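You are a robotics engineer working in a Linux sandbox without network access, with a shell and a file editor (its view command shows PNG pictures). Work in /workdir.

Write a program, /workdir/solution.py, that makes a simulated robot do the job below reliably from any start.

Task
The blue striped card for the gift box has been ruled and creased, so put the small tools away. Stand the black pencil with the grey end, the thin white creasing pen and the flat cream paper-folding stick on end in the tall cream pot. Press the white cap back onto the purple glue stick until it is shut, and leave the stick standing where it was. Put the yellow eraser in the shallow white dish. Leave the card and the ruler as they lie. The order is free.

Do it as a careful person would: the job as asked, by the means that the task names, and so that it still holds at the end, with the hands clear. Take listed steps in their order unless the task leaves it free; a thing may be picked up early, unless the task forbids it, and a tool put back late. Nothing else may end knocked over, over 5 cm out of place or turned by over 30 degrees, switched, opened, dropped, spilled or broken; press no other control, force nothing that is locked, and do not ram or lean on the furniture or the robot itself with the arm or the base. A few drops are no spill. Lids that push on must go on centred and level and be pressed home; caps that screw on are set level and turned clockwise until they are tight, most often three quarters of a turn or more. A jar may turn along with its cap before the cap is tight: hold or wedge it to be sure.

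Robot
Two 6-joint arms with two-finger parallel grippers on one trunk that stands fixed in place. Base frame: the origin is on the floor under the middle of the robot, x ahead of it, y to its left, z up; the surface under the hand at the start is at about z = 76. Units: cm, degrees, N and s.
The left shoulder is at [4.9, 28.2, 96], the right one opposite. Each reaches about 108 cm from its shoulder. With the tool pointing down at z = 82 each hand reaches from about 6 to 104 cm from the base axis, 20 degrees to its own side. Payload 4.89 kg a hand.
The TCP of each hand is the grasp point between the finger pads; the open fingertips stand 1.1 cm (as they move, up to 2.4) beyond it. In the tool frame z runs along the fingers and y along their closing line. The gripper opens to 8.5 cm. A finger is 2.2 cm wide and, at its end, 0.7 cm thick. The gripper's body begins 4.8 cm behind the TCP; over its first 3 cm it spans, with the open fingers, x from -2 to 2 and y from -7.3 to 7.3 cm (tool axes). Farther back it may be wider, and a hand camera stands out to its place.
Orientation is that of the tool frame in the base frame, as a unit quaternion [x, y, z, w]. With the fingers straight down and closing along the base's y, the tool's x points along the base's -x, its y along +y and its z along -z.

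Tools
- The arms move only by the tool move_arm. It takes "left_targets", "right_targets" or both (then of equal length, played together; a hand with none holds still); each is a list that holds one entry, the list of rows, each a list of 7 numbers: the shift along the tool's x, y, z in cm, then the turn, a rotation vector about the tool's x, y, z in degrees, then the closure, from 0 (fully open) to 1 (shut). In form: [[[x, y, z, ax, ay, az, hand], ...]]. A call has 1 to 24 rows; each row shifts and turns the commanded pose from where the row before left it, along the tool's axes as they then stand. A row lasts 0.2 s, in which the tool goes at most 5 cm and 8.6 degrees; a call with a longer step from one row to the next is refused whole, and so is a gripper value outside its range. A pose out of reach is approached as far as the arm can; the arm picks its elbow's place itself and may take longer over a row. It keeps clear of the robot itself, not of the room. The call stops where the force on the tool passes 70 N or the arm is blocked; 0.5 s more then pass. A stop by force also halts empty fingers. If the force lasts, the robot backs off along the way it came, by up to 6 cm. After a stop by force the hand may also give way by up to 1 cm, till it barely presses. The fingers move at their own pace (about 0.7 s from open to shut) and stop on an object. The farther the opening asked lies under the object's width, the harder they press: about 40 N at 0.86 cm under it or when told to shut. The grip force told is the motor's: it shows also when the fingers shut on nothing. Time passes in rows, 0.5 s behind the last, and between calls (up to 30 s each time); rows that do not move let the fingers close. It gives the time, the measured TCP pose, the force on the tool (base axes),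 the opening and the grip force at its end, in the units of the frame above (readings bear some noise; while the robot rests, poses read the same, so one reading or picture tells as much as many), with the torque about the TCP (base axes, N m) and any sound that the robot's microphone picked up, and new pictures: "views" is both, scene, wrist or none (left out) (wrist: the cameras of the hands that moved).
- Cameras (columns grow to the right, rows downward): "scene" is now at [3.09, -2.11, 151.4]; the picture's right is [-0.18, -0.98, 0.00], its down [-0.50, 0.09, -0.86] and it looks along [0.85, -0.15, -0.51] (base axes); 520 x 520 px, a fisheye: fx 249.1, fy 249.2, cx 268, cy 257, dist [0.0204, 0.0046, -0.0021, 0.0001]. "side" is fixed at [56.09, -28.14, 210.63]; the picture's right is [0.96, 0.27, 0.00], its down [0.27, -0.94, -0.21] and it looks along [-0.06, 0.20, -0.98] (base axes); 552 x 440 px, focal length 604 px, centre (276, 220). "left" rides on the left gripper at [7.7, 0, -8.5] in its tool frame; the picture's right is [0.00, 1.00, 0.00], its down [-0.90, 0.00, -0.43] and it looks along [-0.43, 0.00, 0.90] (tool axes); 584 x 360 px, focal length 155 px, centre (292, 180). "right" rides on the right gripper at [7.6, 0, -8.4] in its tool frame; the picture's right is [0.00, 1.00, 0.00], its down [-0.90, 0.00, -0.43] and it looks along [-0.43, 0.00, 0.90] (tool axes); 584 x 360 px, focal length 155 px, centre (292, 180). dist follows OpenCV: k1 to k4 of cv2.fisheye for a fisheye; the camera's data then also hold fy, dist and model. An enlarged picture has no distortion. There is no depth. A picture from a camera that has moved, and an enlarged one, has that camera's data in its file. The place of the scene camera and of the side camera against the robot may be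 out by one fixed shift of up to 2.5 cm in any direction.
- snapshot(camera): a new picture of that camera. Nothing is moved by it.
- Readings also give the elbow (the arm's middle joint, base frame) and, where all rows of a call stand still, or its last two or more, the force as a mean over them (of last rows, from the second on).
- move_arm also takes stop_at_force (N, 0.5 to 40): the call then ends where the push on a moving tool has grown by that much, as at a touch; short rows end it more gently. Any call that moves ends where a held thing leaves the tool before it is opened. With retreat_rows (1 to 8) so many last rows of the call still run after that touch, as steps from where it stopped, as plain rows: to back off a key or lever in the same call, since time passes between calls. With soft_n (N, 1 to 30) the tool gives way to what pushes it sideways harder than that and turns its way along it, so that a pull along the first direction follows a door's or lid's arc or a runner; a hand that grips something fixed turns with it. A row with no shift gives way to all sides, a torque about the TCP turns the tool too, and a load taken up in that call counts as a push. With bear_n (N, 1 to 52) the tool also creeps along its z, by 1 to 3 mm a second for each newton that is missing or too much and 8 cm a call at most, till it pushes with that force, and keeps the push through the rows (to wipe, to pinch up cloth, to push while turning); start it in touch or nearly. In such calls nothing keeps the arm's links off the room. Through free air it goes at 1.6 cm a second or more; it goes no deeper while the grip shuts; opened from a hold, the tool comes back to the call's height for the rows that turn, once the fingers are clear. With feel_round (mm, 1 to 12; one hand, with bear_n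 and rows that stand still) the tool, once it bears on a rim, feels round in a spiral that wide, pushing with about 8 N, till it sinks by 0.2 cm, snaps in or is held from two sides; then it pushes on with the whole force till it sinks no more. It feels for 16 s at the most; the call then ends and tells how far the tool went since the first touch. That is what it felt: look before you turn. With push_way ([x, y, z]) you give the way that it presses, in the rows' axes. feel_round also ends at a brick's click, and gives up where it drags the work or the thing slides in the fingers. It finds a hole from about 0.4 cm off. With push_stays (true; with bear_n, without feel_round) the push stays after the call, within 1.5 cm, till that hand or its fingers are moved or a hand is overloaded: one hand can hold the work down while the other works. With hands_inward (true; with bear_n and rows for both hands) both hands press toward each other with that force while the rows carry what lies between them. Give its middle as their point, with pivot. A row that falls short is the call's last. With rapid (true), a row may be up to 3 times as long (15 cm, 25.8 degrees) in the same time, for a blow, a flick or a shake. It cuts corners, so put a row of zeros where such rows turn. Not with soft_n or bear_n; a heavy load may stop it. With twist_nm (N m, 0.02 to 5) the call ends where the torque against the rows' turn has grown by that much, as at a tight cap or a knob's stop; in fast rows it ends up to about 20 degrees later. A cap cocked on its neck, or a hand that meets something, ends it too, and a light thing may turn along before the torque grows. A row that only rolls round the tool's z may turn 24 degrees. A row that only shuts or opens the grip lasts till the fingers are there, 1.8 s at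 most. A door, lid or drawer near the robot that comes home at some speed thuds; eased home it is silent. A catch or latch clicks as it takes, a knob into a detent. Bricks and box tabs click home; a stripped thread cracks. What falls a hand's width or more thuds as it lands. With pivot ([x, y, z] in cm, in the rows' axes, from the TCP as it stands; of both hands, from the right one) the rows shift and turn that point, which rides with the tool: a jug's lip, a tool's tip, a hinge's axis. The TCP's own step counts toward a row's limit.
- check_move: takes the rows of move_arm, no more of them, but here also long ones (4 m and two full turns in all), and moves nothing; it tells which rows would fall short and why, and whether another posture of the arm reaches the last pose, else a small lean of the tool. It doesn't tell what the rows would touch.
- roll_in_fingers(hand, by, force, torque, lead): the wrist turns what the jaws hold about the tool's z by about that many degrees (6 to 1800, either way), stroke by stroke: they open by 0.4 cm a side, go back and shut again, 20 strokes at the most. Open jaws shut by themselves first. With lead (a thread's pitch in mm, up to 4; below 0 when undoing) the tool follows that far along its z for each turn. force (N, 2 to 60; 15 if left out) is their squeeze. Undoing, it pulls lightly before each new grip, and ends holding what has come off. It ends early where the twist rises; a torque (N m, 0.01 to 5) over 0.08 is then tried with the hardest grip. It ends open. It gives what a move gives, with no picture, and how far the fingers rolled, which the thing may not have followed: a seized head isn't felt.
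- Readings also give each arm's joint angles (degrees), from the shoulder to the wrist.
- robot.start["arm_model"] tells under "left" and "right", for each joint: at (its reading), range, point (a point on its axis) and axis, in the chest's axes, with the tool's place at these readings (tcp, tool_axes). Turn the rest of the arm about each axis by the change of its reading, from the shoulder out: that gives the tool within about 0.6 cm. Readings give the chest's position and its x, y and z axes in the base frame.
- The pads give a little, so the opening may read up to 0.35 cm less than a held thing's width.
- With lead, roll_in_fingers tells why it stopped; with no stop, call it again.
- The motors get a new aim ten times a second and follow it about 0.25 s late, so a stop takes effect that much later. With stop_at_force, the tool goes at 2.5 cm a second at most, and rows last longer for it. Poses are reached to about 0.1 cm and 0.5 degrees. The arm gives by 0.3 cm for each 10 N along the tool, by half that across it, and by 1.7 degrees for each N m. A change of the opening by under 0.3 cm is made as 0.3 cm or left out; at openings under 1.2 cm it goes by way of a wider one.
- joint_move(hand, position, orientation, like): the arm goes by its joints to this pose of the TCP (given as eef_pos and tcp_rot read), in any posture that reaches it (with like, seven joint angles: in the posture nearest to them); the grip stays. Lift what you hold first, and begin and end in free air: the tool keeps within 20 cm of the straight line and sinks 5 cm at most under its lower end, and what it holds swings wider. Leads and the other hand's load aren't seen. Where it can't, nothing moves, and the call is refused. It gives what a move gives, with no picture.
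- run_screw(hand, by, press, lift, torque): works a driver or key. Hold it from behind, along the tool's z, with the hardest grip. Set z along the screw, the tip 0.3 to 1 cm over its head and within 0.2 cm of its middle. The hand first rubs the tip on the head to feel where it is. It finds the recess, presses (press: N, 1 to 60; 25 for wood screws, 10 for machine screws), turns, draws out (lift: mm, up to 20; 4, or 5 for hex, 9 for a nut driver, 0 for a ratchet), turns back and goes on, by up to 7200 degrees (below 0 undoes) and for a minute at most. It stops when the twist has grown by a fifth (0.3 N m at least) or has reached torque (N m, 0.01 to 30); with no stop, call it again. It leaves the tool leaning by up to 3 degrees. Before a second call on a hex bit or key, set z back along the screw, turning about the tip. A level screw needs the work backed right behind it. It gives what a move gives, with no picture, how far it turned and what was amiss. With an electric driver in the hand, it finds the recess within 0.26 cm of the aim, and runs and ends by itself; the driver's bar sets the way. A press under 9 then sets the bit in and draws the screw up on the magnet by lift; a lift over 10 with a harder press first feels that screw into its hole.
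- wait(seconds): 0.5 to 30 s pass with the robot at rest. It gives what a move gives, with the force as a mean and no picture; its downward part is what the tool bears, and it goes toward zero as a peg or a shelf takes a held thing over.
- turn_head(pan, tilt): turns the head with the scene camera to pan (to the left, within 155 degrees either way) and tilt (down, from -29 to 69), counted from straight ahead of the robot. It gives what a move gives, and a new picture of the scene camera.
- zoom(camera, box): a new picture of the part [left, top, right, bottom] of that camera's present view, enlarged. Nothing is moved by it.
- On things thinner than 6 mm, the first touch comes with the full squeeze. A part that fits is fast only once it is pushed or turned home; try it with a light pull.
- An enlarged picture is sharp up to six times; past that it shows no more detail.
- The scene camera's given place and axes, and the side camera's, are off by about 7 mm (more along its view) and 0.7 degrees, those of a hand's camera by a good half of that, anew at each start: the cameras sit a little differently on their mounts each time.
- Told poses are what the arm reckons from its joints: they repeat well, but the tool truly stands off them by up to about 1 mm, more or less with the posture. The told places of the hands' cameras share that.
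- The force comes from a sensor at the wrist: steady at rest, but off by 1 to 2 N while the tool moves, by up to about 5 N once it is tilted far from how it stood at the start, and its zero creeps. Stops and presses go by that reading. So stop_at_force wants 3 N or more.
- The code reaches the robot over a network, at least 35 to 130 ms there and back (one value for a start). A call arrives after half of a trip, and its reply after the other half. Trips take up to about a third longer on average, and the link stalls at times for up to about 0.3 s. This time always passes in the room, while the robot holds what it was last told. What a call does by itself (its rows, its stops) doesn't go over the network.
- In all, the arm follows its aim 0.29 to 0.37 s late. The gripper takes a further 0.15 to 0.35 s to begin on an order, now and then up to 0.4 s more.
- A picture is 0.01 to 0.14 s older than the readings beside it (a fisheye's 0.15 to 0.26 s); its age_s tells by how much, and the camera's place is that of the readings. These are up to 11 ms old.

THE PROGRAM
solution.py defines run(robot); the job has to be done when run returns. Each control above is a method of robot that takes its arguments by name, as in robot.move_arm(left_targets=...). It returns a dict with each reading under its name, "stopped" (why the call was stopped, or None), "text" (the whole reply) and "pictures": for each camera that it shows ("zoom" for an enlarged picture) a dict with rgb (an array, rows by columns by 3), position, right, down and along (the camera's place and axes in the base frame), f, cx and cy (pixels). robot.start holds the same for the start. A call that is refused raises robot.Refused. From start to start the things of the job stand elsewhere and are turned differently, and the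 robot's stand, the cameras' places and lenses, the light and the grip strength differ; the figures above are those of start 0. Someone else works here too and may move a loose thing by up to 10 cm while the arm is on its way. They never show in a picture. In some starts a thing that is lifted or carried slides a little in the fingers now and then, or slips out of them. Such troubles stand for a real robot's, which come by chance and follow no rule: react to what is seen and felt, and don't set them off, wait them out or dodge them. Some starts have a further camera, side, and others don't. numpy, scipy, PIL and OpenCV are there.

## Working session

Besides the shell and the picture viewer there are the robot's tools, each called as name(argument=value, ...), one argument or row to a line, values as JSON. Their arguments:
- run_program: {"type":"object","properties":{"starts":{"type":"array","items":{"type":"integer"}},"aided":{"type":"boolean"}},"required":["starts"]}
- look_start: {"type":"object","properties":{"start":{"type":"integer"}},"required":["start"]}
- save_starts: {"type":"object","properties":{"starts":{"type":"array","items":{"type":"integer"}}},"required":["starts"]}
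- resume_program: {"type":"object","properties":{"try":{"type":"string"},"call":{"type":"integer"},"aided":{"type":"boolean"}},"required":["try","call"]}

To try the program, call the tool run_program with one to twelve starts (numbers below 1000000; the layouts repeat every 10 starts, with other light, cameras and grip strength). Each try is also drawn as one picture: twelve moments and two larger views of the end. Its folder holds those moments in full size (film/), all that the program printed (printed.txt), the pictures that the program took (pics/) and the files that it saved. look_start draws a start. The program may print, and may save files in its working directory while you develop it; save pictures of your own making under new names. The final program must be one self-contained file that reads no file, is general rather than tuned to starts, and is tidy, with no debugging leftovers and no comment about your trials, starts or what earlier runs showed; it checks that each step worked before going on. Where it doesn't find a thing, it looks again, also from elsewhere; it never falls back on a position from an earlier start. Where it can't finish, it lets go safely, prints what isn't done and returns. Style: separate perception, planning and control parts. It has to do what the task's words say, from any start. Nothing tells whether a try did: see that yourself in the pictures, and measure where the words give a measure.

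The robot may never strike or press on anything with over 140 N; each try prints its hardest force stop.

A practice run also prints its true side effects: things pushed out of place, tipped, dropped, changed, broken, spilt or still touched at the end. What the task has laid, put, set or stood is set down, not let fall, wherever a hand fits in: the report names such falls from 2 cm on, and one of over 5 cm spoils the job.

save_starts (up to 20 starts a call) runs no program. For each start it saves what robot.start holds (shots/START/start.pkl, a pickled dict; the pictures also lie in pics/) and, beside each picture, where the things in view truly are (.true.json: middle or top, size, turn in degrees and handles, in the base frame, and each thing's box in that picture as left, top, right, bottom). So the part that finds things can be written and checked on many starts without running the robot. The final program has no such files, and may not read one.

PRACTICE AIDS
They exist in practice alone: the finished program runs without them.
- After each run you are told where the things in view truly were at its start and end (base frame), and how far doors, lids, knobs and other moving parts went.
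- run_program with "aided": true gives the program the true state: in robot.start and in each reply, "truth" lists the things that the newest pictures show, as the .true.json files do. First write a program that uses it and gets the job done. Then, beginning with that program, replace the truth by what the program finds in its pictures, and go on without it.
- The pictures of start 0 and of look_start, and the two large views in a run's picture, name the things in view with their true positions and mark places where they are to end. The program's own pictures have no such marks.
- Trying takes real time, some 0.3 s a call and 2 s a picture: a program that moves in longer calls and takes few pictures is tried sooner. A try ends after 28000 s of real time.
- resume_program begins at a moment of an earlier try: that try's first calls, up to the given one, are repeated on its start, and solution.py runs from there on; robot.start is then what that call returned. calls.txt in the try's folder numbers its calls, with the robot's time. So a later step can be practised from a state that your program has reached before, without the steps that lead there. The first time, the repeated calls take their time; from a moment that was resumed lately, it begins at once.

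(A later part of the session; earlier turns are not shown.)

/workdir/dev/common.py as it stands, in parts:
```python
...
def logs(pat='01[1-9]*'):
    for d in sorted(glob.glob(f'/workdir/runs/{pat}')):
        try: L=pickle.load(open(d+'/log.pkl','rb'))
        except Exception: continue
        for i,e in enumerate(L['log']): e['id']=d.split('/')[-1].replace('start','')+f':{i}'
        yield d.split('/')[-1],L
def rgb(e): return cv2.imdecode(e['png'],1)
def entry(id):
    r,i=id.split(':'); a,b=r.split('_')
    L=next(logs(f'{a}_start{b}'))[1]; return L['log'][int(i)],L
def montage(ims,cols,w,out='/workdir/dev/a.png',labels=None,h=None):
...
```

```bash
cd /workdir/dev; cat parts/3_planning.py parts/4_control.py
```

```text
# ----------------------------------------------------------------------------
# Planning
# ----------------------------------------------------------------------------

SAFE_HEIGHT = 21.0
HOVER = 4.0
REST = {"left": np.array([42.0, 30.0, 128.0, 0.0, -22.0]),
        "right": np.array([42.0, -30.0, 128.0, 0.0, -22.0])}
YAWS = np.arange(-180.0, 180.0, 15.0)
UNUSABLE = 1e3

Grasp = namedtuple("Grasp", "side pose gap")
Insertion = namedtuple("Insertion", "yaw lean foot")


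class Kinematics:
    """Closed-form joint angles of one arm in its elbow-up posture."""

    def __init__(self, model, chest):
        points, axes = np.array(model["point"]) + chest, np.array(model["axis"])
        normal = axes[1]
        spans = np.diff(points, axis=0)
        spans = np.linalg.norm(spans - np.outer(spans @ normal, normal), axis=1)
        self.base = points[0]
        self.upper_arm, self.forearm = spans[2], spans[3]
        self.wrist = abs((points[6] - points[5]) @ axes[5])
        self.offset = (points[6] - points[0]) @ normal
        self.hand = abs((np.array(model["tcp"]) + chest - points[5]) @ axes[6])
        self.sense = np.sign(axes[0][2])
        self.limits = np.delete(np.array(model["range"]), 2, axis=0)

    def solve(self, poses):
        """Joint angles, the angle left to the nearest limit, and points along the arm's links."""
        axes = tool_axes(poses[:, 3], poses[:, 4])
        x, z = axes[..., 0], axes[..., 2]
        hub = poses[:, :3] - self.hand * z - self.base
        sine = self.offset / np.maximum(np.hypot(hub[:, 0], hub[:, 1]), abs(self.offset))
        swing = heading(hub) - np.degrees(np.arcsin(sine))
        out, normal = level(swing), level(swing + 90.0)
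        link = unit(np.cross(z, normal))
        knuckle = hub - self.wrist * link
        wrist = knuckle - self.offset * normal
        reach = np.linalg.norm(wrist, axis=1)
        bend = np.arccos(np.clip((reach ** 2 - self.upper_arm ** 2 - self.forearm ** 2)
                                 / (2 * self.upper_arm * self.forearm), -1, 1))
        lean = (np.arctan2(np.sum(wrist * out, 1), wrist[:, 2])
                - np.arctan2(self.forearm * np.sin(bend), self.upper_arm + self.forearm * np.cos(bend)))
        flex = lean + bend + np.arctan2(link[:, 2], np.sum(link * out, 1))
        sideways = np.degrees(np.arcsin(np.sum(z * normal, 1)))
        roll = np.arctan2(np.sum(np.cross(x, link) * z, 1), -np.sum(link * x, 1))
        joints = np.c_[self.sense * swing, np.degrees(np.c_[lean, bend, flex]),
                       90.0 - self.sense * sideways, self.sense * np.degrees(roll)]
        slack = np.c_[joints - self.limits[:, 0], self.limits[:, 1] - joints,
                      75.0 - np.abs(sideways), joints[:, 2] - 12.0, 50.0 - 90.0 * np.abs(sine)].min(axis=1)
        elbow = self.upper_arm * (np.sin(lean)[:, None] * out + np.cos(lean)[:, None] * UP)
        links = [hub, knuckle, (knuckle + wrist) / 2]
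        links += [wrist + share * (elbow - wrist) for share in np.linspace(0, 1, 7)]
        return joints, slack, np.stack(links, axis=1) + self.base


LINK_RADIUS = 6.0


def hand_spheres(gap):
    """Spheres (x, y, z, radius) in the tool frame that cover the gripper and its camera."""
    half = gap / 2
    finger = [(x, half + 0.37, 2.05, 0.4) for x in (-0.7, 0.0, 0.7)]
    finger += [(x, half + 0.68, z, 0.72) for x in (-0.45, 0.45) for z in (1.1, 0.1, -0.9)]
    finger += [(0, half + 1.7, -2.9, 1.7), (0, 0.55 * half + 3.0, -5.2, 1.8), (0, 4.9, -7.4, 2.0),
               (0, 1.5, -7.0, 2.3), (0, 2.0, -9.0, 2.3)]
    body = [(0, 0, z, 4.3) for z in (-12.5, -16.5, -20.5)]
    body += [(-4.3, 0, -9.9, 2.1), (-4.3, 0, -11.5, 2.1), (7.95, 0, -10.2, 2.4), (5.0, 0, -11.8, 1.3)]
    return np.vstack([finger, np.array(finger) * [1, -1, 1, 1], body])


def thing_spheres(thing):
    """Spheres that fill a slim thing."""
    length, width, thickness = thing.size
    if thing.name in ("cap", "glue stick"):
        length += 0.4 * thickness
    steps = np.linspace(-0.5, 0.5, int(2 * length / thickness)) * (length - thickness)
    lanes = np.linspace(-0.5, 0.5, 3) * (width - thickness) if width > 1.5 * thickness else [0.0]
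    return np.array([[*(thing.centre + step * thing.axis + lane * thing.across), thickness / 2]
                     for step in steps for lane in lanes])


def distance_to(thing, points):
    """How far points lie from a thing's surface; the pot and the dish are hollow."""
    length, width, thickness = thing.size
    offset = points - thing.centre
    along = offset @ thing.axis
    offset = offset - along[..., None] * thing.axis
    if thing.name in RODS or thing.name == "eraser":
        play = (width - thickness) / 2
        offset = offset - np.clip(offset @ thing.across, -play, play)[..., None] * thing.across
        beyond = np.maximum(np.abs(along) - (length - thickness) / 2, 0)
        return np.hypot(np.linalg.norm(offset, axis=-1), beyond) - thickness / 2
    aside, beyond = np.linalg.norm(offset, axis=-1) - width / 2, np.abs(along) - length / 2
    if thing.name in ("pot", "dish"):
        aside = np.maximum(aside, -aside - (SIZES["pot"].width / 2 - POT_BORE))
    return np.hypot(np.maximum(aside, 0), np.maximum(beyond, 0)) + np.minimum(np.maximum(aside, beyond), 0)


def carried(poses, points):
    """Points of the tool frame at each of the poses."""
    return poses[:, None, :3] + np.einsum("nij,kj->nki", tool_axes(poses[:, 3], poses[:, 4]), points[:, :3])


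def hanging_end(held):
    """The free end of a held rod and the direction to it, in the tool frame."""
    way = held.axis * np.sign(held.axis[0])
    return held.centre + way * held.size.length / 2, way


def pitch_to_hang(way):
    """The pitch at which this direction of the tool frame points straight down."""
    return -np.degrees(np.arctan2(way[0], way[2]))


def insertion_pose(held, pot, insertion, height):
    """The hand pose with the rod's end on the insertion line, at a height above the pot's foot."""
    end, way = hanging_end(held)
    slope = np.tan(np.radians(insertion.lean)) * level(insertion.yaw)
    place = pot.foot + insertion.foot + height * UP + (height - POT_FLOOR) * slope
    return pose_with(end, place, insertion.yaw, pitch_to_hang(way) + insertion.lean)


def capping_pose(held, stick, yaw, aside, height, tilt):
    """The hand pose that puts the low inner lip of the tilted cap beside the stick's top edge."""
    pitch = pitch_to_hang(-held.axis)
    lip = held.foot + CAP_BORE * level(yaw) @ tool_axes(yaw, pitch)
    return pose_with(lip, stick.top + (NECK_RADIUS + aside) * level(yaw) + height * UP, yaw, pitch + tilt)


class Planner:
    """Chooses grasps, places and paths by reach and by clearance."""

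    def __init__(self, start, world, arms):
        chest = np.array(start["chest position"])
        self.kinematics = {side: Kinematics(start["arm_model"][side], chest) for side in arms}
        self.world, self.arms = world, arms

    def clearance(self, side, poses, gap, held=None, ignore=()):
        """For each pose: the joint angles, their slack, and the free room round hand, load and arm."""
        joints, slack, links = self.kinematics[side].solve(poses)
        spheres = hand_spheres(gap)
        if held is not None:
            spheres = np.vstack([spheres, thing_spheres(held)[::2]])
            ignore = (*ignore, held.name)
        points = np.concatenate([carried(poses, spheres), links], axis=1)
        radii = np.r_[spheres[:, 3], np.full(links.shape[1], LINK_RADIUS)]
        room = np.where(radii > 1.2, points[..., 2] - self.world.desk, np.inf)
        room[:, len(spheres):] -= SIZES["pot"].length
        room = np.minimum(room, points[..., 1] - self.world.right_edge)
        for name, thing in self.world.things.items():
            if name not in ignore:
                room = np.minimum(room, distance_to(thing, points))
        bulky = radii > 1.2
        for *centre, radius in self.resting_arm("left" if side == "right" else "right"):
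            room[:, bulky] = np.minimum(room[:, bulky], np.linalg.norm(points[:, bulky] - centre, axis=-1) - radius)
        return joints, slack, (room - radii).min(axis=1)

    def resting_arm(self, side):
        """Spheres round an arm in its rest pose."""
        pose = REST[side][None]
        hand = carried(pose, np.array([[0, 0, -3.0], [2.0, 0, -10.0], [0, 0, -17.0]]))[0]
        links = self.kinematics[side].solve(pose)[2][0]
        return [(*centre, 9.5) for centre in hand] + [(*centre, LINK_RADIUS + 2.0) for centre in links]

    def costs(self, side, sequences, gap, held=None, ignore=()):
        """The cost of each sequence of poses: low where it is easy to reach and well clear."""
        sequences = np.array(sequences)
        poses = sequences.reshape(-1, 5)
        joints, slack, room = self.clearance(side, poses, gap, held, ignore)
        cost = (3.0 / np.clip(room, 0.1, 4.0) + 30.0 / np.clip(slack, 1.0, 30.0) + np.abs(joints[:, 5]) / 300.0
                + self.clutter_cost(poses, gap) + UNUSABLE * ((slack < 4.0) | (room < 0.1)))
        return cost.reshape(sequences.shape[:2]).max(axis=1)

    def clutter_cost(self, poses, gap):
        """A cost for coming near places that other things may fill."""
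        if not len(self.world.clutter):
            return np.zeros(len(poses))
        spheres = hand_spheres(gap)
        room = cKDTree(self.world.clutter).query(carried(poses, spheres), distance_upper_bound=6.0)[0]
        return 2.0 * np.clip(1.5 - (room - spheres[:, 3]).min(axis=1), 0, None)

    def grasp_options(self, thing):
        """Poses that grasp a thing, each with a cost for how well it suits the next step."""
        floor = self.world.desk + 0.1
        yaw = heading(thing.axis)
        if thing.name in RODS:
            for sense, (pitch, cost) in itertools.product((1, -1), ((20, 0.0), (12, 0.7), (4, 2.5))):
                by_point = sense < 0 and thing.name != "folding stick"
                inset = {"pen": 2.5, "pencil": 2.2}[thing.name] if by_point else 1.5
                place = thing.centre - sense * thing.axis * (thing.size.length / 2 - inset)
                corner = [-FINGER_HALF_WIDTH, 0, FINGERTIP]
                yield (pose_with(corner, np.r_[place[:2], floor], yaw + 90 + 90 * sense, pitch),
                       cost + 0.8 * by_point + 0.3 * (sense < 0))
        elif thing.name == "eraser":
            for turn, pitch in itertools.product((0, 180), (0, -15, 15)):
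                drop = FINGER_HALF_WIDTH * abs(np.sin(np.radians(pitch)))
                place = np.r_[thing.centre[:2], floor + 0.15 + drop]
                yield pose_with([0, 0, FINGERTIP], place, yaw + turn, pitch), abs(pitch) / 10
        else:
            for turn in YAWS:
                yield pose_with([0, 0, FINGERTIP], thing.foot + 0.75 * UP, turn, 0), 0.0

    def grasps(self, thing, sides, options=None):
        """The usable grasps of a thing as (cost, grasp), the best first."""
        poses, extra = map(np.array, zip(*(options or self.grasp_options(thing))))
        sequences = [[pose, shifted(pose, HOVER * UP), shifted(pose, 2 * HOVER * UP)] for pose in poses]
        found = []
        for side, (play, tight) in itertools.product(sides, ((1.8, 0.0), (0.8, 1.0))):
            gap = thing.size.width + play
            costs = self.costs(side, sequences, gap, ignore=[thing.name]) + extra + tight
            costs += 2.0 * self.hidden(thing, np.array(sequences)[:, 1])
            found += [(cost, Grasp(side, pose, gap)) for cost, pose in zip(costs, poses) if cost < UNUSABLE]
        return sorted(found, key=lambda entry: entry[0])

    def hidden(self, thing, poses):
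        """Whether another thing stands between the hand camera and this one."""
        eyes = carried(poses, np.array([[7.7, 0, -8.5]]))
        sight = eyes + np.linspace(0, 1, 20)[:, None] * (thing.centre - eyes)
        others = [other for other in self.world.things.values() if other.name != thing.name and other.upright]
        return np.any([distance_to(other, sight).min(axis=1) < 1.2 for other in others], axis=0)

    def insertions(self, side, held, pot, failed=()):
        """Straight ways for a held rod down into the pot, past its contents, as (cost, way)."""
        radius, play = held.size.thickness / 2, (held.size.width - held.size.thickness) / 2
        grid = np.array(list(itertools.product(YAWS, (3, 7, 11, 15, 19), np.arange(-1.5, 1.6, 0.5),
                                               np.arange(-1.8, 1.9, 0.3))))
        ahead, aside = level(grid[:, 0]), level(grid[:, 0] + 90.0)
        feet = grid[:, 2:3] * ahead + grid[:, 3:4] * aside
        slopes = UP + np.tan(np.radians(grid[:, 1:2])) * ahead
        line = pot.foot + POT_FLOOR * UP + feet[:, None] + np.arange(0.2, 14, 0.6)[:, None] * slopes[:, None]
        line = np.concatenate([line + lane * aside[:, None] for lane in {-play, 0.0, play}], axis=1)
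        to_wall = POT_BORE - np.linalg.norm((line - pot.centre)[..., :2], axis=-1)
        room = np.where(line[..., 2] < pot.top[2] + 0.5, to_wall, np.inf).min(axis=1) - radius
        cost = 1.0 / np.clip(room, 0.05, 0.7) + UNUSABLE * (room < 0.2) + (19 - grid[:, 1]) / 12
        for name in RODS:
            if name != held.name and name in self.world.things:
                room = distance_to(self.world.things[name], line).min(axis=1) - radius
                cost += 5.0 * np.clip(0.7 - room, 0, None)
        for way in failed:
            cost += 6.0 * np.clip(1.5 - np.linalg.norm(feet - way.foot, axis=1), 0, None)
        per_yaw = len(grid) // len(YAWS)
        best = (np.argsort(cost.reshape(len(YAWS), -1))[:, :10] + per_yaw * np.arange(len(YAWS))[:, None]).ravel()
        ways = [Insertion(grid[i, 0], grid[i, 1], feet[i]) for i in best]
        sequences = [[insertion_pose(held, pot, way, height) for height in (POT_FLOOR, 2.2, 4.0, 11.0)]
                     for way in ways]
        cost = cost[best] + 0.6 * self.costs(side, sequences, held.size.width + 0.8, ignore=[held.name])
        return [(cost[i], ways[i]) for i in np.argsort(cost) if cost[i] < UNUSABLE / 2]

    def yaws(self, side, poses_at, gap, ignore):
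        """The usable headings for a step, as (cost, yaw); poses_at gives the step's poses at a heading."""
        costs = self.costs(side, [poses_at(yaw) for yaw in YAWS], gap, ignore=ignore)
        costs += np.abs(wrap(YAWS - self.arms[side].pose[3])) / 200.0
        return [(costs[i], YAWS[i]) for i in np.argsort(costs) if costs[i] < UNUSABLE]

    def path(self, side, goal, held=None, ignore=(), start=None):
        """Waypoints up, across and down to the goal, as low as is clear; None if there are none."""
        arm = self.arms[side]
        start = arm.pose if start is None else start
        gap = arm.gap if held is None else held.size.width
        ends = self.clearance(side, np.array([start, goal]), gap, held, ignore)[2]
        turn = wrap(goal[3] - start[3])
        roomy = np.r_[60.0, np.sign(REST[side][1]) * 12.0]
        heights = [SAFE_HEIGHT, 28, 34] if held is None else [11, 14, 18, 22, 28, 34]
        if np.linalg.norm(goal[:2] - start[:2]) < 2.5 and abs(turn) < 20.0:
            heights.insert(0, 0)
        for detour, height, turn in itertools.product((False, True), heights, (turn, turn - np.copysign(360.0, turn))):
            end = np.r_[goal[:3], start[3] + turn, goal[4]]
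            top = max(self.world.desk + height, min(start[2], end[2]))
            across = [at_height(start, max(top, start[2])), at_height(end, max(top, end[2]))]
            if detour:
                across[1:1] = [np.r_[roomy, top, start[3], 0.0], np.r_[roomy, top, end[3], 0.0]]
            waypoints = np.array([start, *across, end])
            legs = [np.linspace(a, b, 2 + int(np.linalg.norm((b - a) / [1.5, 1.5, 1.5, 6, 6])))
                    for a, b in zip(waypoints, waypoints[1:])]
            poses = np.vstack(legs)
            joints, slack, room = self.clearance(side, poses, gap, held, ignore)
            from_ends = np.linalg.norm(poses[:, None, :3] - waypoints[[0, -1], :3], axis=-1)
            needed = np.minimum(2.0, (ends - 0.3 + 0.2 * from_ends).min(axis=1))
            needed[:len(legs[0])] = min(0.3, ends[0] - 0.1)
            needed[-len(legs[-1]):] = min(0.3, ends[1] - 0.1)
            if np.all(room >= needed) and slack[1:].min() > 2.0 and np.abs(np.diff(joints, axis=0)).max() < 25.0:
                return list(waypoints[1:])
        return None


# ----------------------------------------------------------------------------
# Control
# ----------------------------------------------------------------------------

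class Setback(Exception):
    """A step did not work out and has to be begun anew."""


class Arm:
    """Moves one hand and keeps track of its commanded pose and its readings."""

    def __init__(self, robot, side):
        self.robot, self.side = robot, side
        self.reply = robot.start
        self.aim, self.aim_axes = self.position, self.axes
        self.closure = 1.0 - min(self.gap / FULL_GAP, 1.0)
        self.held = None

    @property
    def position(self):
        return np.array(self.reply[f"{self.side}_eef_pos"], float)

    @property
    def axes(self):
        return Rotation.from_quat(self.reply[f"{self.side}_tcp_rot"]).as_matrix()

    @property
    def gap(self):
        return float(self.reply[f"{self.side}_finger_gap"])

    @property
    def push(self):
        """How hard the tool presses down."""
        return float(self.reply[f"{self.side}_wrist_force"][2])

    @property
    def pose(self):
        """The commanded hand pose."""
        x, y, z = self.aim_axes.T
        return np.r_[self.aim, heading(y) - 90.0, np.degrees(np.arctan2(x[2], -z[2]))]

    def heard(self, sound):
        return any(line.startswith("heard") and sound in line for line in self.reply["text"].splitlines())

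    def move(self, *waypoints, step=4.0, turn=7.5, rest=0, touch=None):
        """Go through the waypoints. With a touch force given, tell whether a touch ended the move."""
        poses, last = [], self.pose
        whole_turns = 360.0 * np.round((waypoints[0][3] - last[3]) / 360.0)
        last[3] += whole_turns
        for pose in waypoints:
            change = pose - last
            rows = max(np.linalg.norm(change[:3]) / step, np.linalg.norm(change[3:]) / turn)
            if rows > 0.002:
                shares = np.ones(int(np.ceil(rows)))
                if step > 1.0 and rows > 0.5:
                    shares = np.r_[0.4, shares, 0.3]
                poses += [last + share * change for share in np.cumsum(shares) / shares.sum()]
            last = pose
        poses += [last] * (rest or int(not poses))
        options = {} if touch is None else {"stop_at_force": touch}
        for chunk in np.array_split(np.array(poses), -(-len(poses) // 24)):
            stopped = self.send(chunk, options)
            if stopped and touch is not None and "force" in stopped:
                return True
            if stopped:
                raise Setback(f"the {self.side} arm stopped: {stopped}")
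        return False

    def send(self, poses, options):
        """Run one call; tell why it ended early, if it did."""
        rows, position, axes = [], self.aim, self.aim_axes
        for pose in poses:
            new_axes = tool_axes(pose[3], pose[4])
            turn = Rotation.from_matrix(axes.T @ new_axes).as_rotvec(degrees=True)
            rows.append([float(v) for v in (*((pose[:3] - position) @ axes), *turn, self.closure)])
            position, axes = pose[:3], new_axes
        self.reply = self.robot.move_arm(**{f"{self.side}_targets": [rows]}, **options)
        stopped = self.reply["stopped"]
        if not stopped and np.linalg.norm(self.position - position) > 0.6 + abs(self.push) / 15.0:
            stopped = "it fell short"
        turned_as_told = Rotation.from_matrix(axes.T @ self.axes).magnitude() < np.radians(1.0)
        self.aim = self.position if stopped else position
        self.aim_axes = axes if turned_as_told or not stopped else self.axes
        return stopped

    def travel(self, waypoints):
        """Move through free air, and take up what the commanded pose has drifted by."""
        self.move(*waypoints, step=4.0 if self.held is None else 3.0)
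        error = self.position - self.aim
        if np.linalg.norm(error) > 0.12:
            self.aim = self.aim + 0.8 * error
            self.move(waypoints[-1])

    def set_gap(self, gap):
        self.closure = float(np.clip(1.0 - gap / FULL_GAP, 0.0, 1.0))
        self.move(self.pose, rest=3)

    def release(self, play):
        self.held = None
        self.set_gap(self.gap + play)
```

```bash
cd /workdir/dev; cat parts/5_job.py parts/2_truth.py; cat common.py core.py t_survey.py fake.py build.sh
```

```text
# ----------------------------------------------------------------------------
# The job
# ----------------------------------------------------------------------------

class Job:
    ATTEMPTS = 3
    LOOKS = 5

    def __init__(self, robot):
        self.robot = robot
        self.world = World()
        self.arms = {side: Arm(robot, side) for side in ("left", "right")}
        self.eyes = Eyes(robot, self.world, self.arms)
        self.planner = Planner(robot.start, self.world, self.arms)

    def go(self, arm, goal, watch=None, ignore=()):
        for other in self.arms.values():
            if other is not arm:
                self.rest(other)
        path = self.planner.path(arm.side, goal, arm.held, ignore)
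        if path is None:
            raise Setback(f"the {arm.side} arm has no clear path")
        if watch and path[-2][2] - goal[2] > 5.0:
            arm.travel(path[:-1])
            if self.eyes.check(watch):
                return False
            path = path[-1:]
        arm.travel(path)
        return not (watch and self.eyes.check(watch))

    def rest(self, arm):
        goal = REST[arm.side]
        if np.linalg.norm(arm.pose[:3] - goal[:3]) > 1.0:
            arm.travel(self.planner.path(arm.side, goal, arm.held))
            arm.set_gap(FULL_GAP)

    def look_from_above(self, arm, name):
        thing = self.world.things[name]
        def poses_at(yaw):
            return [np.r_[(thing.centre + 4.0 * level(yaw))[:2], self.world.desk + SAFE_HEIGHT + 3 * (arm.held is not None), yaw, 15.0 * (arm.held is not None)]]
        for _, yaw in self.planner.yaws(arm.side, poses_at, arm.gap, ()):
            return self.go(arm, poses_at(yaw)[0])
        raise Setback(f"the {name} is out of reach")

    def choose_grasp(self, name, onward_cost):
        thing = self.world.things[name]
        best = (UNUSABLE, None)
        tried = Counter()
        for cost, grasp in self.planner.grasps(thing, self.arms):
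            tried[grasp.side] += 1
            if tried[grasp.side] <= 3 and cost < best[0]:
                held = thing.in_tool(grasp.pose[:3], tool_axes(*grasp.pose[3:]))
                cost += onward_cost(grasp.side, held) + 0.7 * (self.arms[grasp.side].pose[2] > 120)
                if cost < best[0]:
                    best = (cost, grasp)
        if best[1] is None:
            raise Setback(f"there is no way to grasp the {name}")
        print('  grasp',name,round(best[0],1),best[1].side,best[1].pose.round(1),best[1].gap)
        return best[1]

    def pick(self, name, onward_cost):
        for _ in range(self.LOOKS):
            grasp = self.choose_grasp(name, onward_cost)
            arm = self.arms[grasp.side]
            arm.closure = 1 - grasp.gap / FULL_GAP
            if self.go(arm, shifted(grasp.pose, HOVER * UP), (name, *STANDING), [name]):
                thing = self.eyes.measure(arm, name)
                if thing is not None:
                    break
        if arm.move(shifted(grasp.pose, 0.4 * UP), step=0.5, touch=4.0):
            raise Setback('touched early')
        if name in RODS:
            t=arm.move(shifted(grasp.pose, -0.5 * UP), step=0.12, touch=3.0)
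            print('  desk touch',t,(arm.position-grasp.pose[:3]).round(2))
            arm.move(shifted(arm.pose, 0.08 * UP))
        else:
            arm.move(grasp.pose)
        arm.set_gap(0.0)
        print('  gap',arm.gap,arm.reply[arm.side+'_grip_force'],arm.push,arm.reply['clock'])
        arm.held = thing.in_tool(arm.position, arm.axes)
        arm.move(shifted(arm.pose, 3.0 * UP), step=1.0)
        self.check_held(arm)
        del self.world.things[name]
        self.eyes.check()
        return arm

    def check_held(self, arm):
        if arm.gap < 0.3:
            name, arm.held = arm.held.name, None
            raise Setback(f"the {name} is not in the hand")
        arm.held = self.eyes.in_hand(arm)

    def inspect_pot(self, arm):
        for _ in range(self.LOOKS):
            self.look_from_above(arm, "pot")
            if self.eyes.measure(arm, "pot"):
                break
        self.eyes.contents(arm)
        return self.world.things["pot"]

    def stand_in_pot(self, name):
        def onward_cost(side, held):
            ways = self.planner.insertions(side, held, self.world.things["pot"])
            return ways[0][0] if ways else UNUSABLE
        pot = self.inspect_pot(self.arms[self.choose_grasp(name, onward_cost).side])
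        arm = self.pick(name, onward_cost)
        failed=[]
        for _ in range(5):
            if self.world.things["pot"] is not pot:
                pot = self.inspect_pot(arm)
            for cost, way in self.planner.insertions(arm.side, arm.held, pot, failed)[:60]:
                if self.planner.path(arm.side, insertion_pose(arm.held, pot, way, 11.0), arm.held): break
            print('  way',round(cost,1),way.yaw,way.lean,way.foot.round(1))
            if not self.go(arm, insertion_pose(arm.held, pot, way, 11.0), STANDING):
                continue
            self.check_held(arm)
            arm.move(insertion_pose(arm.held, pot, way, 10.0))
            t = arm.move(insertion_pose(arm.held, pot, way, POT_FLOOR+0.7), step=0.4, touch=3.0)
            t = t or arm.move(insertion_pose(arm.held, pot, way, POT_FLOOR-0.7), step=0.15, touch=3.0)
            h=(arm.position+arm.axes@hanging_end(arm.held)[0])[2]-pot.foot[2]
            print('  touch',t,round(h,2))
            self.check_held(arm)
            moved = self.eyes.check(["pot"])
            if h<1.5 and not moved: break
            if not moved: failed.append(way)
            arm.move(insertion_pose(arm.held, pot, way, 11.0),step=1.0)
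        arm.release(0.8)
        arm.move(shifted(arm.pose, -4.0 * arm.aim_axes[:, 2]), step=0.8)
        self.eyes.contents(arm)
        self.inspect_pot(arm)
        for n in RODS:
            t=self.world.things[n]
            if t.centre[2]>80: print('    ',n,(t.foot-pot.foot).round(1),(t.top-pot.foot).round(1))

    def put_in_dish(self, name):
        def poses(held, yaw):
            dish = self.world.things["dish"]
            down = np.cross(held.axis, held.across); down *= np.sign(down[2])
            return [pose_with(held.centre, dish.foot + (DISH_FLOOR + 0.55 + h) * UP, yaw, pitch_to_hang(down)) for h in (4.5, 1.0, 0.0, 18.0)]
        def options(side, held):
            return self.planner.yaws(side, lambda yaw: poses(held, yaw), 3.0, [name])
        arm = self.pick(name, lambda side, held: (options(side, held) or [(UNUSABLE,)])[0][0])
        for _ in range(5):
            yaw = options(arm.side, arm.held)[0][1]
            if not self.go(arm, poses(arm.held, yaw)[0], ("dish","pot","glue stick")): continue
            self.check_held(arm)
            p = poses(arm.held, yaw)
            arm.move(p[0])
            t = arm.move(p[1], step=0.5, touch=3.0) or arm.move(shifted(p[2], -0.6 * UP), step=0.15, touch=3.0)
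            print('  touch',t,(arm.position-p[2][:3]).round(2))
            if not self.eyes.check(["dish"]): break
            arm.move(p[0], step=1.5)
        self.world.things[name]=arm.held.in_base(arm.position,arm.axes)
        arm.release(0.9)
        arm.move(p[0], step=1.5)
        self.look_from_above(arm, "dish")
        self.eyes.measure(arm, "dish")
        self.eyes.measure(arm, name)

    def shut_glue(self, name):
        def options(side, held):
            stick = self.world.things["glue stick"]
            return self.planner.yaws(side, lambda yaw: [capping_pose(held, stick, yaw, *a) for a in ((0, 1.2, 0), (0.5, -0.2, 20), (0, -2.4, 0), (0,10,0))], 4.0, ["cap", "glue stick"])
        arm = self.pick(name, lambda side, held: (options(side, held) or [(UNUSABLE,)])[0][0])
        for _ in range(5):
            yaw = options(arm.side, arm.held)[0][1]
            at = lambda *a: capping_pose(arm.held, self.world.things["glue stick"], yaw, *a)
            if not self.go(arm, at(1.2, 1.5, 0), ("glue stick","pot","dish")): continue
            self.check_held(arm)
            if self.eyes.measure(arm, "glue stick"): break
        arm.move(at(0.5, 0.5, 20), step=0.8, turn=4.0)
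        t = (arm.move(at(0.5, -0.2, 20), at(-0.2, -0.2, 20), step=0.1, touch=3.0)
             or arm.move(*[at(-0.2, -0.2, tilt) for tilt in (15, 10, 5, 0)], step=0.2, turn=1.3, touch=3.0)
             or arm.move(at(-0.1, -0.7, 0), at(0, -1.15, 0), step=0.1, touch=3.0))
        print('  hooked',not t,(arm.pose-at(0,0,0)).round(2),arm.reply[arm.side+'_wrist_force'])
        arm.move(at(0, -2.4, 0), step=0.1, rest=2)
        print('  snap',arm.heard('snap'),arm.push)
        arm.move(shifted(arm.pose, 0.5 * UP), step=0.3)
        self.world.things[name]=arm.held.in_base(arm.position,arm.axes)
        arm.release(2.0)
        arm.move(shifted(arm.pose, 4.0 * UP), step=1.5)
        self.eyes.measure(arm, "glue stick")
        self.eyes.measure(arm, "cap")

    def run(self):
        steps = {"cap": self.shut_glue, "eraser": self.put_in_dish, **{name: self.stand_in_pot for name in RODS}}
        for arm in self.arms.values():
            self.eyes.calibrate(arm)
        self.survey()
        for arm in self.arms.values():
            self.eyes.calibrate(arm)
        for name, step in steps.items():
            for _ in range(3):
                try:
                    print(name, self.robot.last['clock'])
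                    if name=='cap' and self.robot.T['cap']['tilt']>20: break
                    step(name)
                    break
                except Setback as e:
                    print('SETBACK', str(e)[:100], self.robot.n, self.robot.last['clock'], [a.pose.round(1) for a in self.arms.values() if a.pose[2]<120])
                    for arm in self.arms.values():
                        arm.held = None
                        arm.move(at_height(arm.pose, max(arm.pose[2], 100)))
                    self.survey()
                    print('   now', self.robot.T[name])
        self.survey()

    def survey(self):
        for arm in sorted(self.arms.values(), key=lambda arm: arm.pose[2]):
            self.rest(arm)
        self.eyes.survey()


def run(robot):
    job = Job(Spy(robot))
    try:
        job.run()
    except Exception:
        import traceback; print(traceback.format_exc())
    job.robot.dump()
import pickle
NAMES={'graphite pencil':'pencil','creasing pen':'pen','paper burnisher':'folding stick','eraser':'eraser','glue stick cap':'cap','glue stick':'glue stick','brush pot':'pot','bead dish':'dish'}
View=namedtuple('View','rgb lens')
class Spy:
    def __init__(s,robot):
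        s.r=robot; s.start=robot.start; s.Refused=robot.Refused; s.T={}; s.fresh=set(); s.log=[]; s.note(robot.start); s.last=robot.start; s.n=0
    def note(s,r):
        for t in r.get('truth',[]):
            if t['name'] in NAMES: s.T[NAMES[t['name']]]=t; s.fresh.add(NAMES[t['name']])
    def __getattr__(s,k):
        def f(**kw):
            r=getattr(s.r,k)(**kw); s.n+=1
            if 'left_eef_pos' in r: s.last=r; s.fresh=set()
            s.note(r)
            if 'heard' in r['text']: print('  [',[l for l in r['text'].splitlines() if 'heard' in l],r.get('clock'),']')
            return r
        return f
    def dump(s):
        pickle.dump(dict(start=s.start,log=s.log),open('log.pkl','wb'))
        print(' '*2600)
def from_truth(n,t):
    if n in('pot','dish','glue stick','cap'): ax=UP.copy()
    else:
        L=SIZES[n]; h=t['foot_top_z'][1]-t['foot_top_z'][0]
        el=0 if h<L.width+0.25 else np.arcsin(min(1,h/np.hypot(L.length,L.thickness*0.7)))-np.arctan2(L.thickness*0.7,L.length)
        ax=level(t['yaw'])*np.cos(el)+UP*np.sin(el)
    return Thing.along(n,t['centre'],ax)
class Eyes:
    def __init__(s,robot,world,arms):
        s.robot,s.world,s.arms=robot,world,arms; s.cameras={k:Camera(robot,a) for k,a in arms.items()}; s.first=True
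    def shot(s,arm,pts,tag,tiles=(1,1)):
        v=s.cameras[arm.side].look(pts,tiles); R=s.robot
        R.log.append(dict(tag=tag,side=arm.side,png=cv2.imencode('.png',v.rgb)[1],lens=vars(v.lens),truth=dict(R.T),fresh=set(R.fresh),call=R.n,clock=R.last['clock'],
            tool=(arm.position,arm.axes,arm.gap),held=arm.held and vars(arm.held),world={n:vars(t) for n,t in s.world.things.items()}))
    def calibrate(s,arm):
        s.shot(arm,arm.position+np.array(list(itertools.product((-1.3,1.3),(-5.6,5.6),(-2.8,1.5))))@arm.axes.T,('calib',))
    def truth(s,n):
        t=from_truth(n,s.robot.T[n]); pot=np.array(s.robot.T['pot']['centre'])
        if n in RODS and t.centre[2]>80:
            a=t.axis.copy()
            if (t.centre-pot)[:2]@a[:2]<0: a[2]*=-1
            return Thing.along(n,t.centre,a)
        return t
    def survey(s):
        for k,a in s.arms.items():
            ys=(-58,30) if k=='right' else (-30,58)
            s.shot(a,np.array([[x,y,76] for x in(33,102) for y in ys]),('survey',),(3,2))
        for n in s.robot.T: s.world.things[n]=s.truth(n)
        if s.first: s.world.right_edge=s.robot.T['cap']['centre'][1]-65-6; s.first=False
    def box(s,t,r):
        return np.array([e+(r+t.size.width/2)*level(a) for e in(t.foot,t.top) for a in range(0,360,45)])
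    def check(s,names=STANDING):
        moved=False
        for n in names:
            old=s.world.things[n]
            for k,c in s.cameras.items():
                if c.faces(old.centre) and (c.arm.pose[2]<120 or n==names[0] or np.random.rand()<0.4): s.shot(c.arm,s.box(old,11),('check',n))
            new=s.truth(n)
            if np.linalg.norm(new.centre-old.centre)>0.25:
                print('  !! moved',n,old.centre,new.centre,s.robot.last['clock'],[a.position for a in s.arms.values()]); s.world.things[n]=new; moved=True
        return moved
    def measure(s,arm,n):
        old=s.world.things[n]
        s.shot(arm,s.box(old,1.5),('measure',n)); new=s.truth(n)
        if np.linalg.norm(new.centre-old.centre)>1.5 or n not in s.robot.fresh:
            print('  not at its place',n,s.robot.last['clock']); s.check([n]); return None
        s.world.things[n]=new; return new
    def contents(s,arm):
        p=s.world.things['pot']
        for a in s.arms.values():
            s.shot(a,np.array([p.top+h*UP+6*level(a) for a in range(0,360,45) for h in(0,7)]+[p.foot]),('contents',a is arm))
        for n in RODS:
            if n in s.robot.fresh and (arm.held is None or arm.held.name!=n): s.world.things[n]=s.truth(n)
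    def in_hand(s,arm):
        h=arm.held; w=h.in_base(arm.position,arm.axes)
        s.shot(arm,s.box(w,1.5),('held',h.name)); T=s.robot.T[h.name]
        c=(np.array(T['centre'])-arm.position)@arm.axes
        if np.linalg.norm(c-h.centre)<0.25: return h
        print('    slid',(c-h.centre).round(2),T['tilt'],arm.gap)
        if h.name in RODS:
            a=unit((c-[-0.5,0,2.2])*[1,0,1])*np.sign(h.axis[0]); return Thing(h.name,c*[1,0,1],a,h.across)
        return Thing(h.name,c*[1,0,1],h.axis,h.across)

import pickle, json, glob, numpy as np
def load(i):
    s=pickle.load(open(f'/workdir/shots/{i}/start.pkl','rb'))
    T={}
    for f in sorted(glob.glob(f'/workdir/shots/{i}/pics/*.true.json')):
        for t in json.load(open(f))['things']:
            T[(t['name'],tuple(t['centre']))]=t
    return s,list(T.values())
import cv2
def logs(pat='01[1-9]*'):
    for d in sorted(glob.glob(f'/workdir/runs/{pat}')):
        try: L=pickle.load(open(d+'/log.pkl','rb'))
        except Exception: continue
        for i,e in enumerate(L['log']): e['id']=d.split('/')[-1].replace('start','')+f':{i}'
        yield d.split('/')[-1],L
def rgb(e): return cv2.imdecode(e['png'],1)
def entry(id):
    r,i=id.split(':'); a,b=r.split('_')
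    L=next(logs(f'{a}_start{b}'))[1]; return L['log'][int(i)],L
def montage(ims,cols,w,out='/workdir/dev/a.png',labels=None,h=None):
    h=h or int(w*ims[0].shape[0]/ims[0].shape[1]); M=np.zeros((-(-len(ims)//cols)*h,cols*w,3),np.uint8)
    for k,im in enumerate(ims):
        sc=min(w/im.shape[1],h/im.shape[0])
        im=cv2.resize(im,(int(im.shape[1]*sc),int(im.shape[0]*sc)),interpolation=cv2.INTER_AREA if sc<1 else cv2.INTER_CUBIC)
        if labels: cv2.putText(im,labels[k],(3,12),0,0.42,(0,0,0),3);cv2.putText(im,labels[k],(3,12),0,0.42,(255,255,0),1)
        M[k//cols*h:k//cols*h+im.shape[0],k%cols*w:k%cols*w+im.shape[1]]=im
    cv2.imwrite(out,M[...,::-1])
import sys,time; sys.path[:0]=['/workdir','/workdir/dev']
from common import *
exec(''.join(open(f'/workdir/dev/parts/{n}.py').read() for n in('0_head','1_things','2a_camera','2b_shapes')))
cv2.setNumThreads(1)
NAMES={'graphite pencil':'pencil','creasing pen':'pen','paper burnisher':'folding stick','eraser':'eraser','glue stick cap':'cap','glue stick':'glue stick','brush pot':'pot','bead dish':'dish'}
def from_truth(n,t):
    if n in('pot','dish','glue stick','cap'): ax=UP.copy()
    else:
        L=SIZES[n]; h=t['foot_top_z'][1]-t['foot_top_z'][0]
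        el=0 if h<L.width+0.25 else np.arcsin(min(1,h/np.hypot(L.length,L.thickness*0.7)))-np.arctan2(L.thickness*0.7,L.length)
        ax=level(t['yaw'])*np.cos(el)+UP*np.sin(el)
    return Thing.along(n,t['centre'],ax)
MOUNTS=pickle.load(open('/workdir/dev/mounts.pkl','rb'))
class FakeArm:
    def __init__(s,e): s.position,s.axes,s.gap=e['tool']; s.held=e['held'] and Thing(**e['held']); s.side=e['side']
    def to_base(s,p): return s.position+p@s.axes.T
def corrected(e,m):
    m=np.r_[m,0,0,0][:6]; L=Pinhole(**e['lens']); A=e['tool'][1]
    return replace(L,position=L.position+A@m[:3],axes=L.axes@A@Rotation.from_rotvec(m[3:],degrees=True).as_matrix().T@A.T)
def view_of(e,m,past=True):
    c=Camera.__new__(Camera); c.arm=FakeArm(e)
    return View(rgb(e),corrected(e,m),c.blockers() if past else ())
def on_desk(e,n):
    t=e['truth'].get(n)
    return t and n in e['fresh'] and t['foot_top_z'][0]<76.15 and not (e['held'] and e['held']['name']==n) and (n!='cap' or t['tilt']<5)
def capped(e): return e['truth']['cap']['centre'][2]>82 and not (e['held'] and e['held']['name']=='cap')
def draw(view,t,im=None,col=(0,255,0)):
    im=view.rgb.copy() if im is None else im
    if t is None: return im
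    S=SHAPES[t.name]; pts,a,b=S.place(S.edges,t[None],view.lens.position)
    for p in view.lens.project(pts)[a|b]: cv2.circle(im,(int(p[0]),int(p[1])),1,col,-1)
    return im
def pad_errors(L):
    C=[e for e in L['log'] if e['tag'][0]=='calib'][-2:]
    return {e['side']:mount_error(View(rgb(e),Pinhole(**e['lens'])),FakeArm(e)) for e in C}
def attitude(n):
    s=SIZES[n]
    return Thing.along(n,s.length/2*UP,UP) if n in STANDING+('cap',) else Thing.along(n,s.thickness/2*UP,level(0.))
from core import *
R={n:[] for n in SIZES}; bad=[]
for run,L in logs(sys.argv[1]):
    m=pad_errors(L); S=[e for e in L['log'] if e['tag'][0]=='survey']
    for e in S[:2]+S[-2:]:
        v=view_of(e,m[e['side']])
        for n in SIZES:
            t0=time.process_time(); mt=search_desk(v,attitude(n),(30,-66),(104,65),lambda p:DESK,least=0.8); dt=time.process_time()-t0
            t=from_truth(n,e['truth'][n]); d=mt.thing.distance(t) if mt.thing else 99; there=bool(on_desk(e,n))
            R[n].append((there,d<2.5,mt.score,d,dt,e in S[:2] if 0 else any(e is x for x in S[:2])))
            if (there and (d>=2.5 or mt.score<0.55) and R[n][-1][5]) or (d>=2.5 and mt.score>0.45):
                im=draw(v,mt.thing); 
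                for c in ([t.centre] if there else [])+([mt.thing.centre] if d>=2.5 and mt.score>0.45 else []):
                    x,y=np.clip(v.lens.project(c),90,v.size-90).astype(int); bad.append((im[y-60:y+60,x-90:x+90],f"{e['id']} {n[:6]} {mt.score:.2f} d{d:.1f}"))
for n,r in R.items():
    r=np.array(r,float); ok=r[:,1]>0
    print(n,'first',np.sort(r[ok&(r[:,5]>0),2]).round(2),'last',np.sort(r[ok&(r[:,5]==0),2]).round(2)[[0,1,2,-1]] if (ok&(r[:,5]==0)).sum()>3 else '','false',np.sort(r[~ok,2])[-4:].round(2),'missed',int((r[:,0]*~ok).sum()),'err',np.percentile(r[ok,3],[50,100]).round(2),'t',r[:,4].mean().round(2))
if bad: montage([b[0] for b in bad[:30]],5,300,labels=[b[1] for b in bad[:30]])
import sys,time; sys.path[:0]=['/workdir','/workdir/dev']
from common import *
import solution as S
from solution import *
for i in range(10):
    s,T=load(i)
    class R: start=s
    arms={k:Arm(R,k) for k in('left','right')}; w=World(right_edge=-55)
    for t in T:
        if t['name'] in NAMES: w.things[NAMES[t['name']]]=from_truth(NAMES[t['name']],t)
    P=Planner(s,w,arms)
    if i==0:
        for k,a in arms.items(): print(P.kinematics[k].solve(a.pose[None])[0].round(1),s[k+'_joint angles'],[x.round(0) for x in P.kinematics[k].solve(REST[k][None])[:2]])
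        print(P.kinematics['right'].solve(np.array([[60,-5,125,90,0.]]))[0])
    print(i,[P.path(k,REST[k]) is not None for k in arms],end=' ')
    for n in ('cap','eraser')+RODS:
        t0=time.time(); g=P.grasps(w.things[n],arms); c,gr=g[0]; o=''
        if n in RODS:
            held=w.things[n].in_tool(gr.pose[:3],tool_axes(*gr.pose[3:])); ws=P.insertions(gr.side,held,w.things['pot'])
            p=P.path(gr.side,insertion_pose(held,w.things['pot'],ws[0][1],11),held,start=shifted(gr.pose,3*UP))
            o=f'{ws[0][0]:.1f} {ws[0][1].yaw} {p and len(p)}'
        print(f'|{n[:6]} {c:.1f} {gr.side[0]} {gr.pose[3]:.0f} {gr.pose[4]:.0f} {o} {time.time()-t0:.2f}s',end='')
    print()
#!/bin/bash
cd /workdir
if [ "$1" = truth ]; then cat dev/parts/{0_head,1_things,2a_camera,2_truth,3_planning,4_control,5_job}.py > solution.py; fi
```

```bash
cd /workdir/dev; cat cols.py colplot.py; python -c "
from core import *
for run,L in logs('01[12]*'):
    print(run,Counter(e['tag'][0] for e in L['log']))
e,L=entry('012_54:2'); print(e['tag'],rgb(e).shape,e['lens'])
montage([rgb(L['log'][2]),rgb(L['log'][3])],1,1400)
"
```

```text
from core0 import *
M=pickle.load(open('mounts.pkl','rb')); D=[]
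for run,L in logs('01[12]*'):
    for k,e in enumerate(L['log']):
        if e['tag'][0] not in('survey','measure','check','held') or e['tag'][0]=='check' and e['tag'][1] in STANDING and k%4: continue
        v=View(rgb(e),corrected(e,M[run,e['side']][0]))
        px=v.smooth[::6,::6].reshape(-1,3).astype(float)+1; pk=px[(px[:,1]/px[:,0]<0.82)&(px[:,1]/px[:,0]>0.5)&(px[:,2]>px[:,1])&(px[:,0]>60)]
        desk=np.median(pk,0) if len(pk)>50 else np.full(3,np.nan)
        for n in (SIZES if e['tag'][0]=='survey' else [e['tag'][1]]):
            if e['tag'][0]=='held': t=Thing(**e['held']).in_base(*e['tool'][:2])
            elif not on_desk(e,n) or n=='glue stick' and capped(e): continue
            else: t=from_truth(n,e['truth'][n])
            f,sc=refine(v,t,np.diag([.15,.15,0,0,0,1])[[0,1,5]],0.1,6,80)
            if sc<0.62: continue
            S=shape(n,0.5); p,vis=S.surface(S.probes,varied(f,np.zeros((1,6)),f.centre),v.lens.position); y,x,ins=v.index(v.lens.project(p)[0])
            for c,px,ok in zip(S.colours,v.smooth[y,x],vis[0]&ins):
                if ok: D.append((n+'/'+c,e['tag'][0],run+e['side'],px,desk))
        if e['tag'][0]=='survey':
            for px in pk[rng.integers(len(pk),size=60)]: D.append(('desk','survey',run+e['side'],px,desk))
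            c=np.array(L['log'][2]['truth']['cap']['centre'])+[29.5,10.4,-1.2]
            y,x,ins=v.index(v.lens.project(c+rng.uniform(-1,1,(60,3))*[14,10,0]))
            for px in v.smooth[y,x][ins]: D.append(('card','survey',run+e['side'],px,desk))
pickle.dump(D,open('/tmp/cols.pkl','wb'))
from common import *
D=pickle.load(open('/tmp/cols.pkl','rb')); ims=[]; lab=[]
K=['desk','card','pencil/black','pencil/grey','pen/white','pen/rose','folding stick/cream','eraser/yellow','eraser/white','cap/white','cap/side','glue stick/purple','glue stick/white','pot/side','pot/shade','dish/white']
for k in K:
    P=np.array([d[3] for d in D if d[0]==k],float)+24; H=np.array([d[1]=='held' for d in D if d[0]==k]); Dk=np.array([d[4] for d in D if d[0]==k])
    l=np.log(P); pink=(l[:,0]+l[:,2])/2-l[:,1]; warm=l[:,0]-l[:,2]; val=P.max(1)-24
    q=lambda a:np.percentile(a,[2,15,50,85,98]).round(2)
    print(f'{k:20s} pink',q(pink),'warm',q(warm),'val',q(val).astype(int), 'held' if H.any() else '', *([np.percentile(a[H],[10,90]).round(2) for a in(pink,warm,val)] if H.any() else []))
    im=np.full((300,380,3),255,np.uint8); cv2.line(im,(130,0),(130,300),(200,200,200)); cv2.line(im,(0,180),(380,180),(200,200,200))
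    for a,b,c in zip(warm,pink,P): cv2.circle(im,(int(130+a*170),int(180-b*300)),1,tuple(int(x*0.8) for x in c-8),-1)
    ims.append(im); lab.append(k)
montage(ims,4,380,labels=lab)
011_start21 Counter({'check': 67, 'contents': 18, 'measure': 13, 'held': 11, 'survey': 10, 'calib': 4})
011_start32 Counter({'check': 71, 'contents': 18, 'measure': 13, 'held': 11, 'survey': 10, 'calib': 4})
012_start109 Counter({'check': 92, 'contents': 18, 'measure': 16, 'held': 13, 'calib': 4, 'survey': 4})
012_start111 Counter({'check': 91, 'contents': 18, 'measure': 16, 'held': 13, 'calib': 4, 'survey': 4})
012_start43 Counter({'check': 78, 'contents': 18, 'measure': 13, 'held': 11, 'survey': 10, 'calib': 4})
012_start54 Counter({'check': 89, 'contents': 18, 'measure': 16, 'held': 13, 'calib': 4, 'survey': 4})
012_start65 Counter({'check': 84, 'contents': 18, 'measure': 16, 'survey': 10, 'held': 10, 'calib': 4})
012_start76 Counter({'check': 95, 'contents': 18, 'measure': 16, 'held': 13, 'calib': 4, 'survey': 4})
012_start87 Counter({'check': 78, 'contents': 18, 'measure': 16, 'held': 13, 'calib': 4, 'survey': 4})
012_start98 Counter({'check': 76, 'contents': 18, 'measure': 16, 'held': 13, 'calib': 4, 'survey': 4})
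('survey',) (684, 1635, 3) {'position': array([ 31.77,  30.03, 132.85]), 'axes': array([[ 0.0041,  1.    , -0.0017],
       [ 0.6748, -0.0014,  0.738 ],
       [ 0.738 , -0.0041, -0.6748]]), 'focal': 613.4, 'centre': array([1065.4,  648.8])}
```

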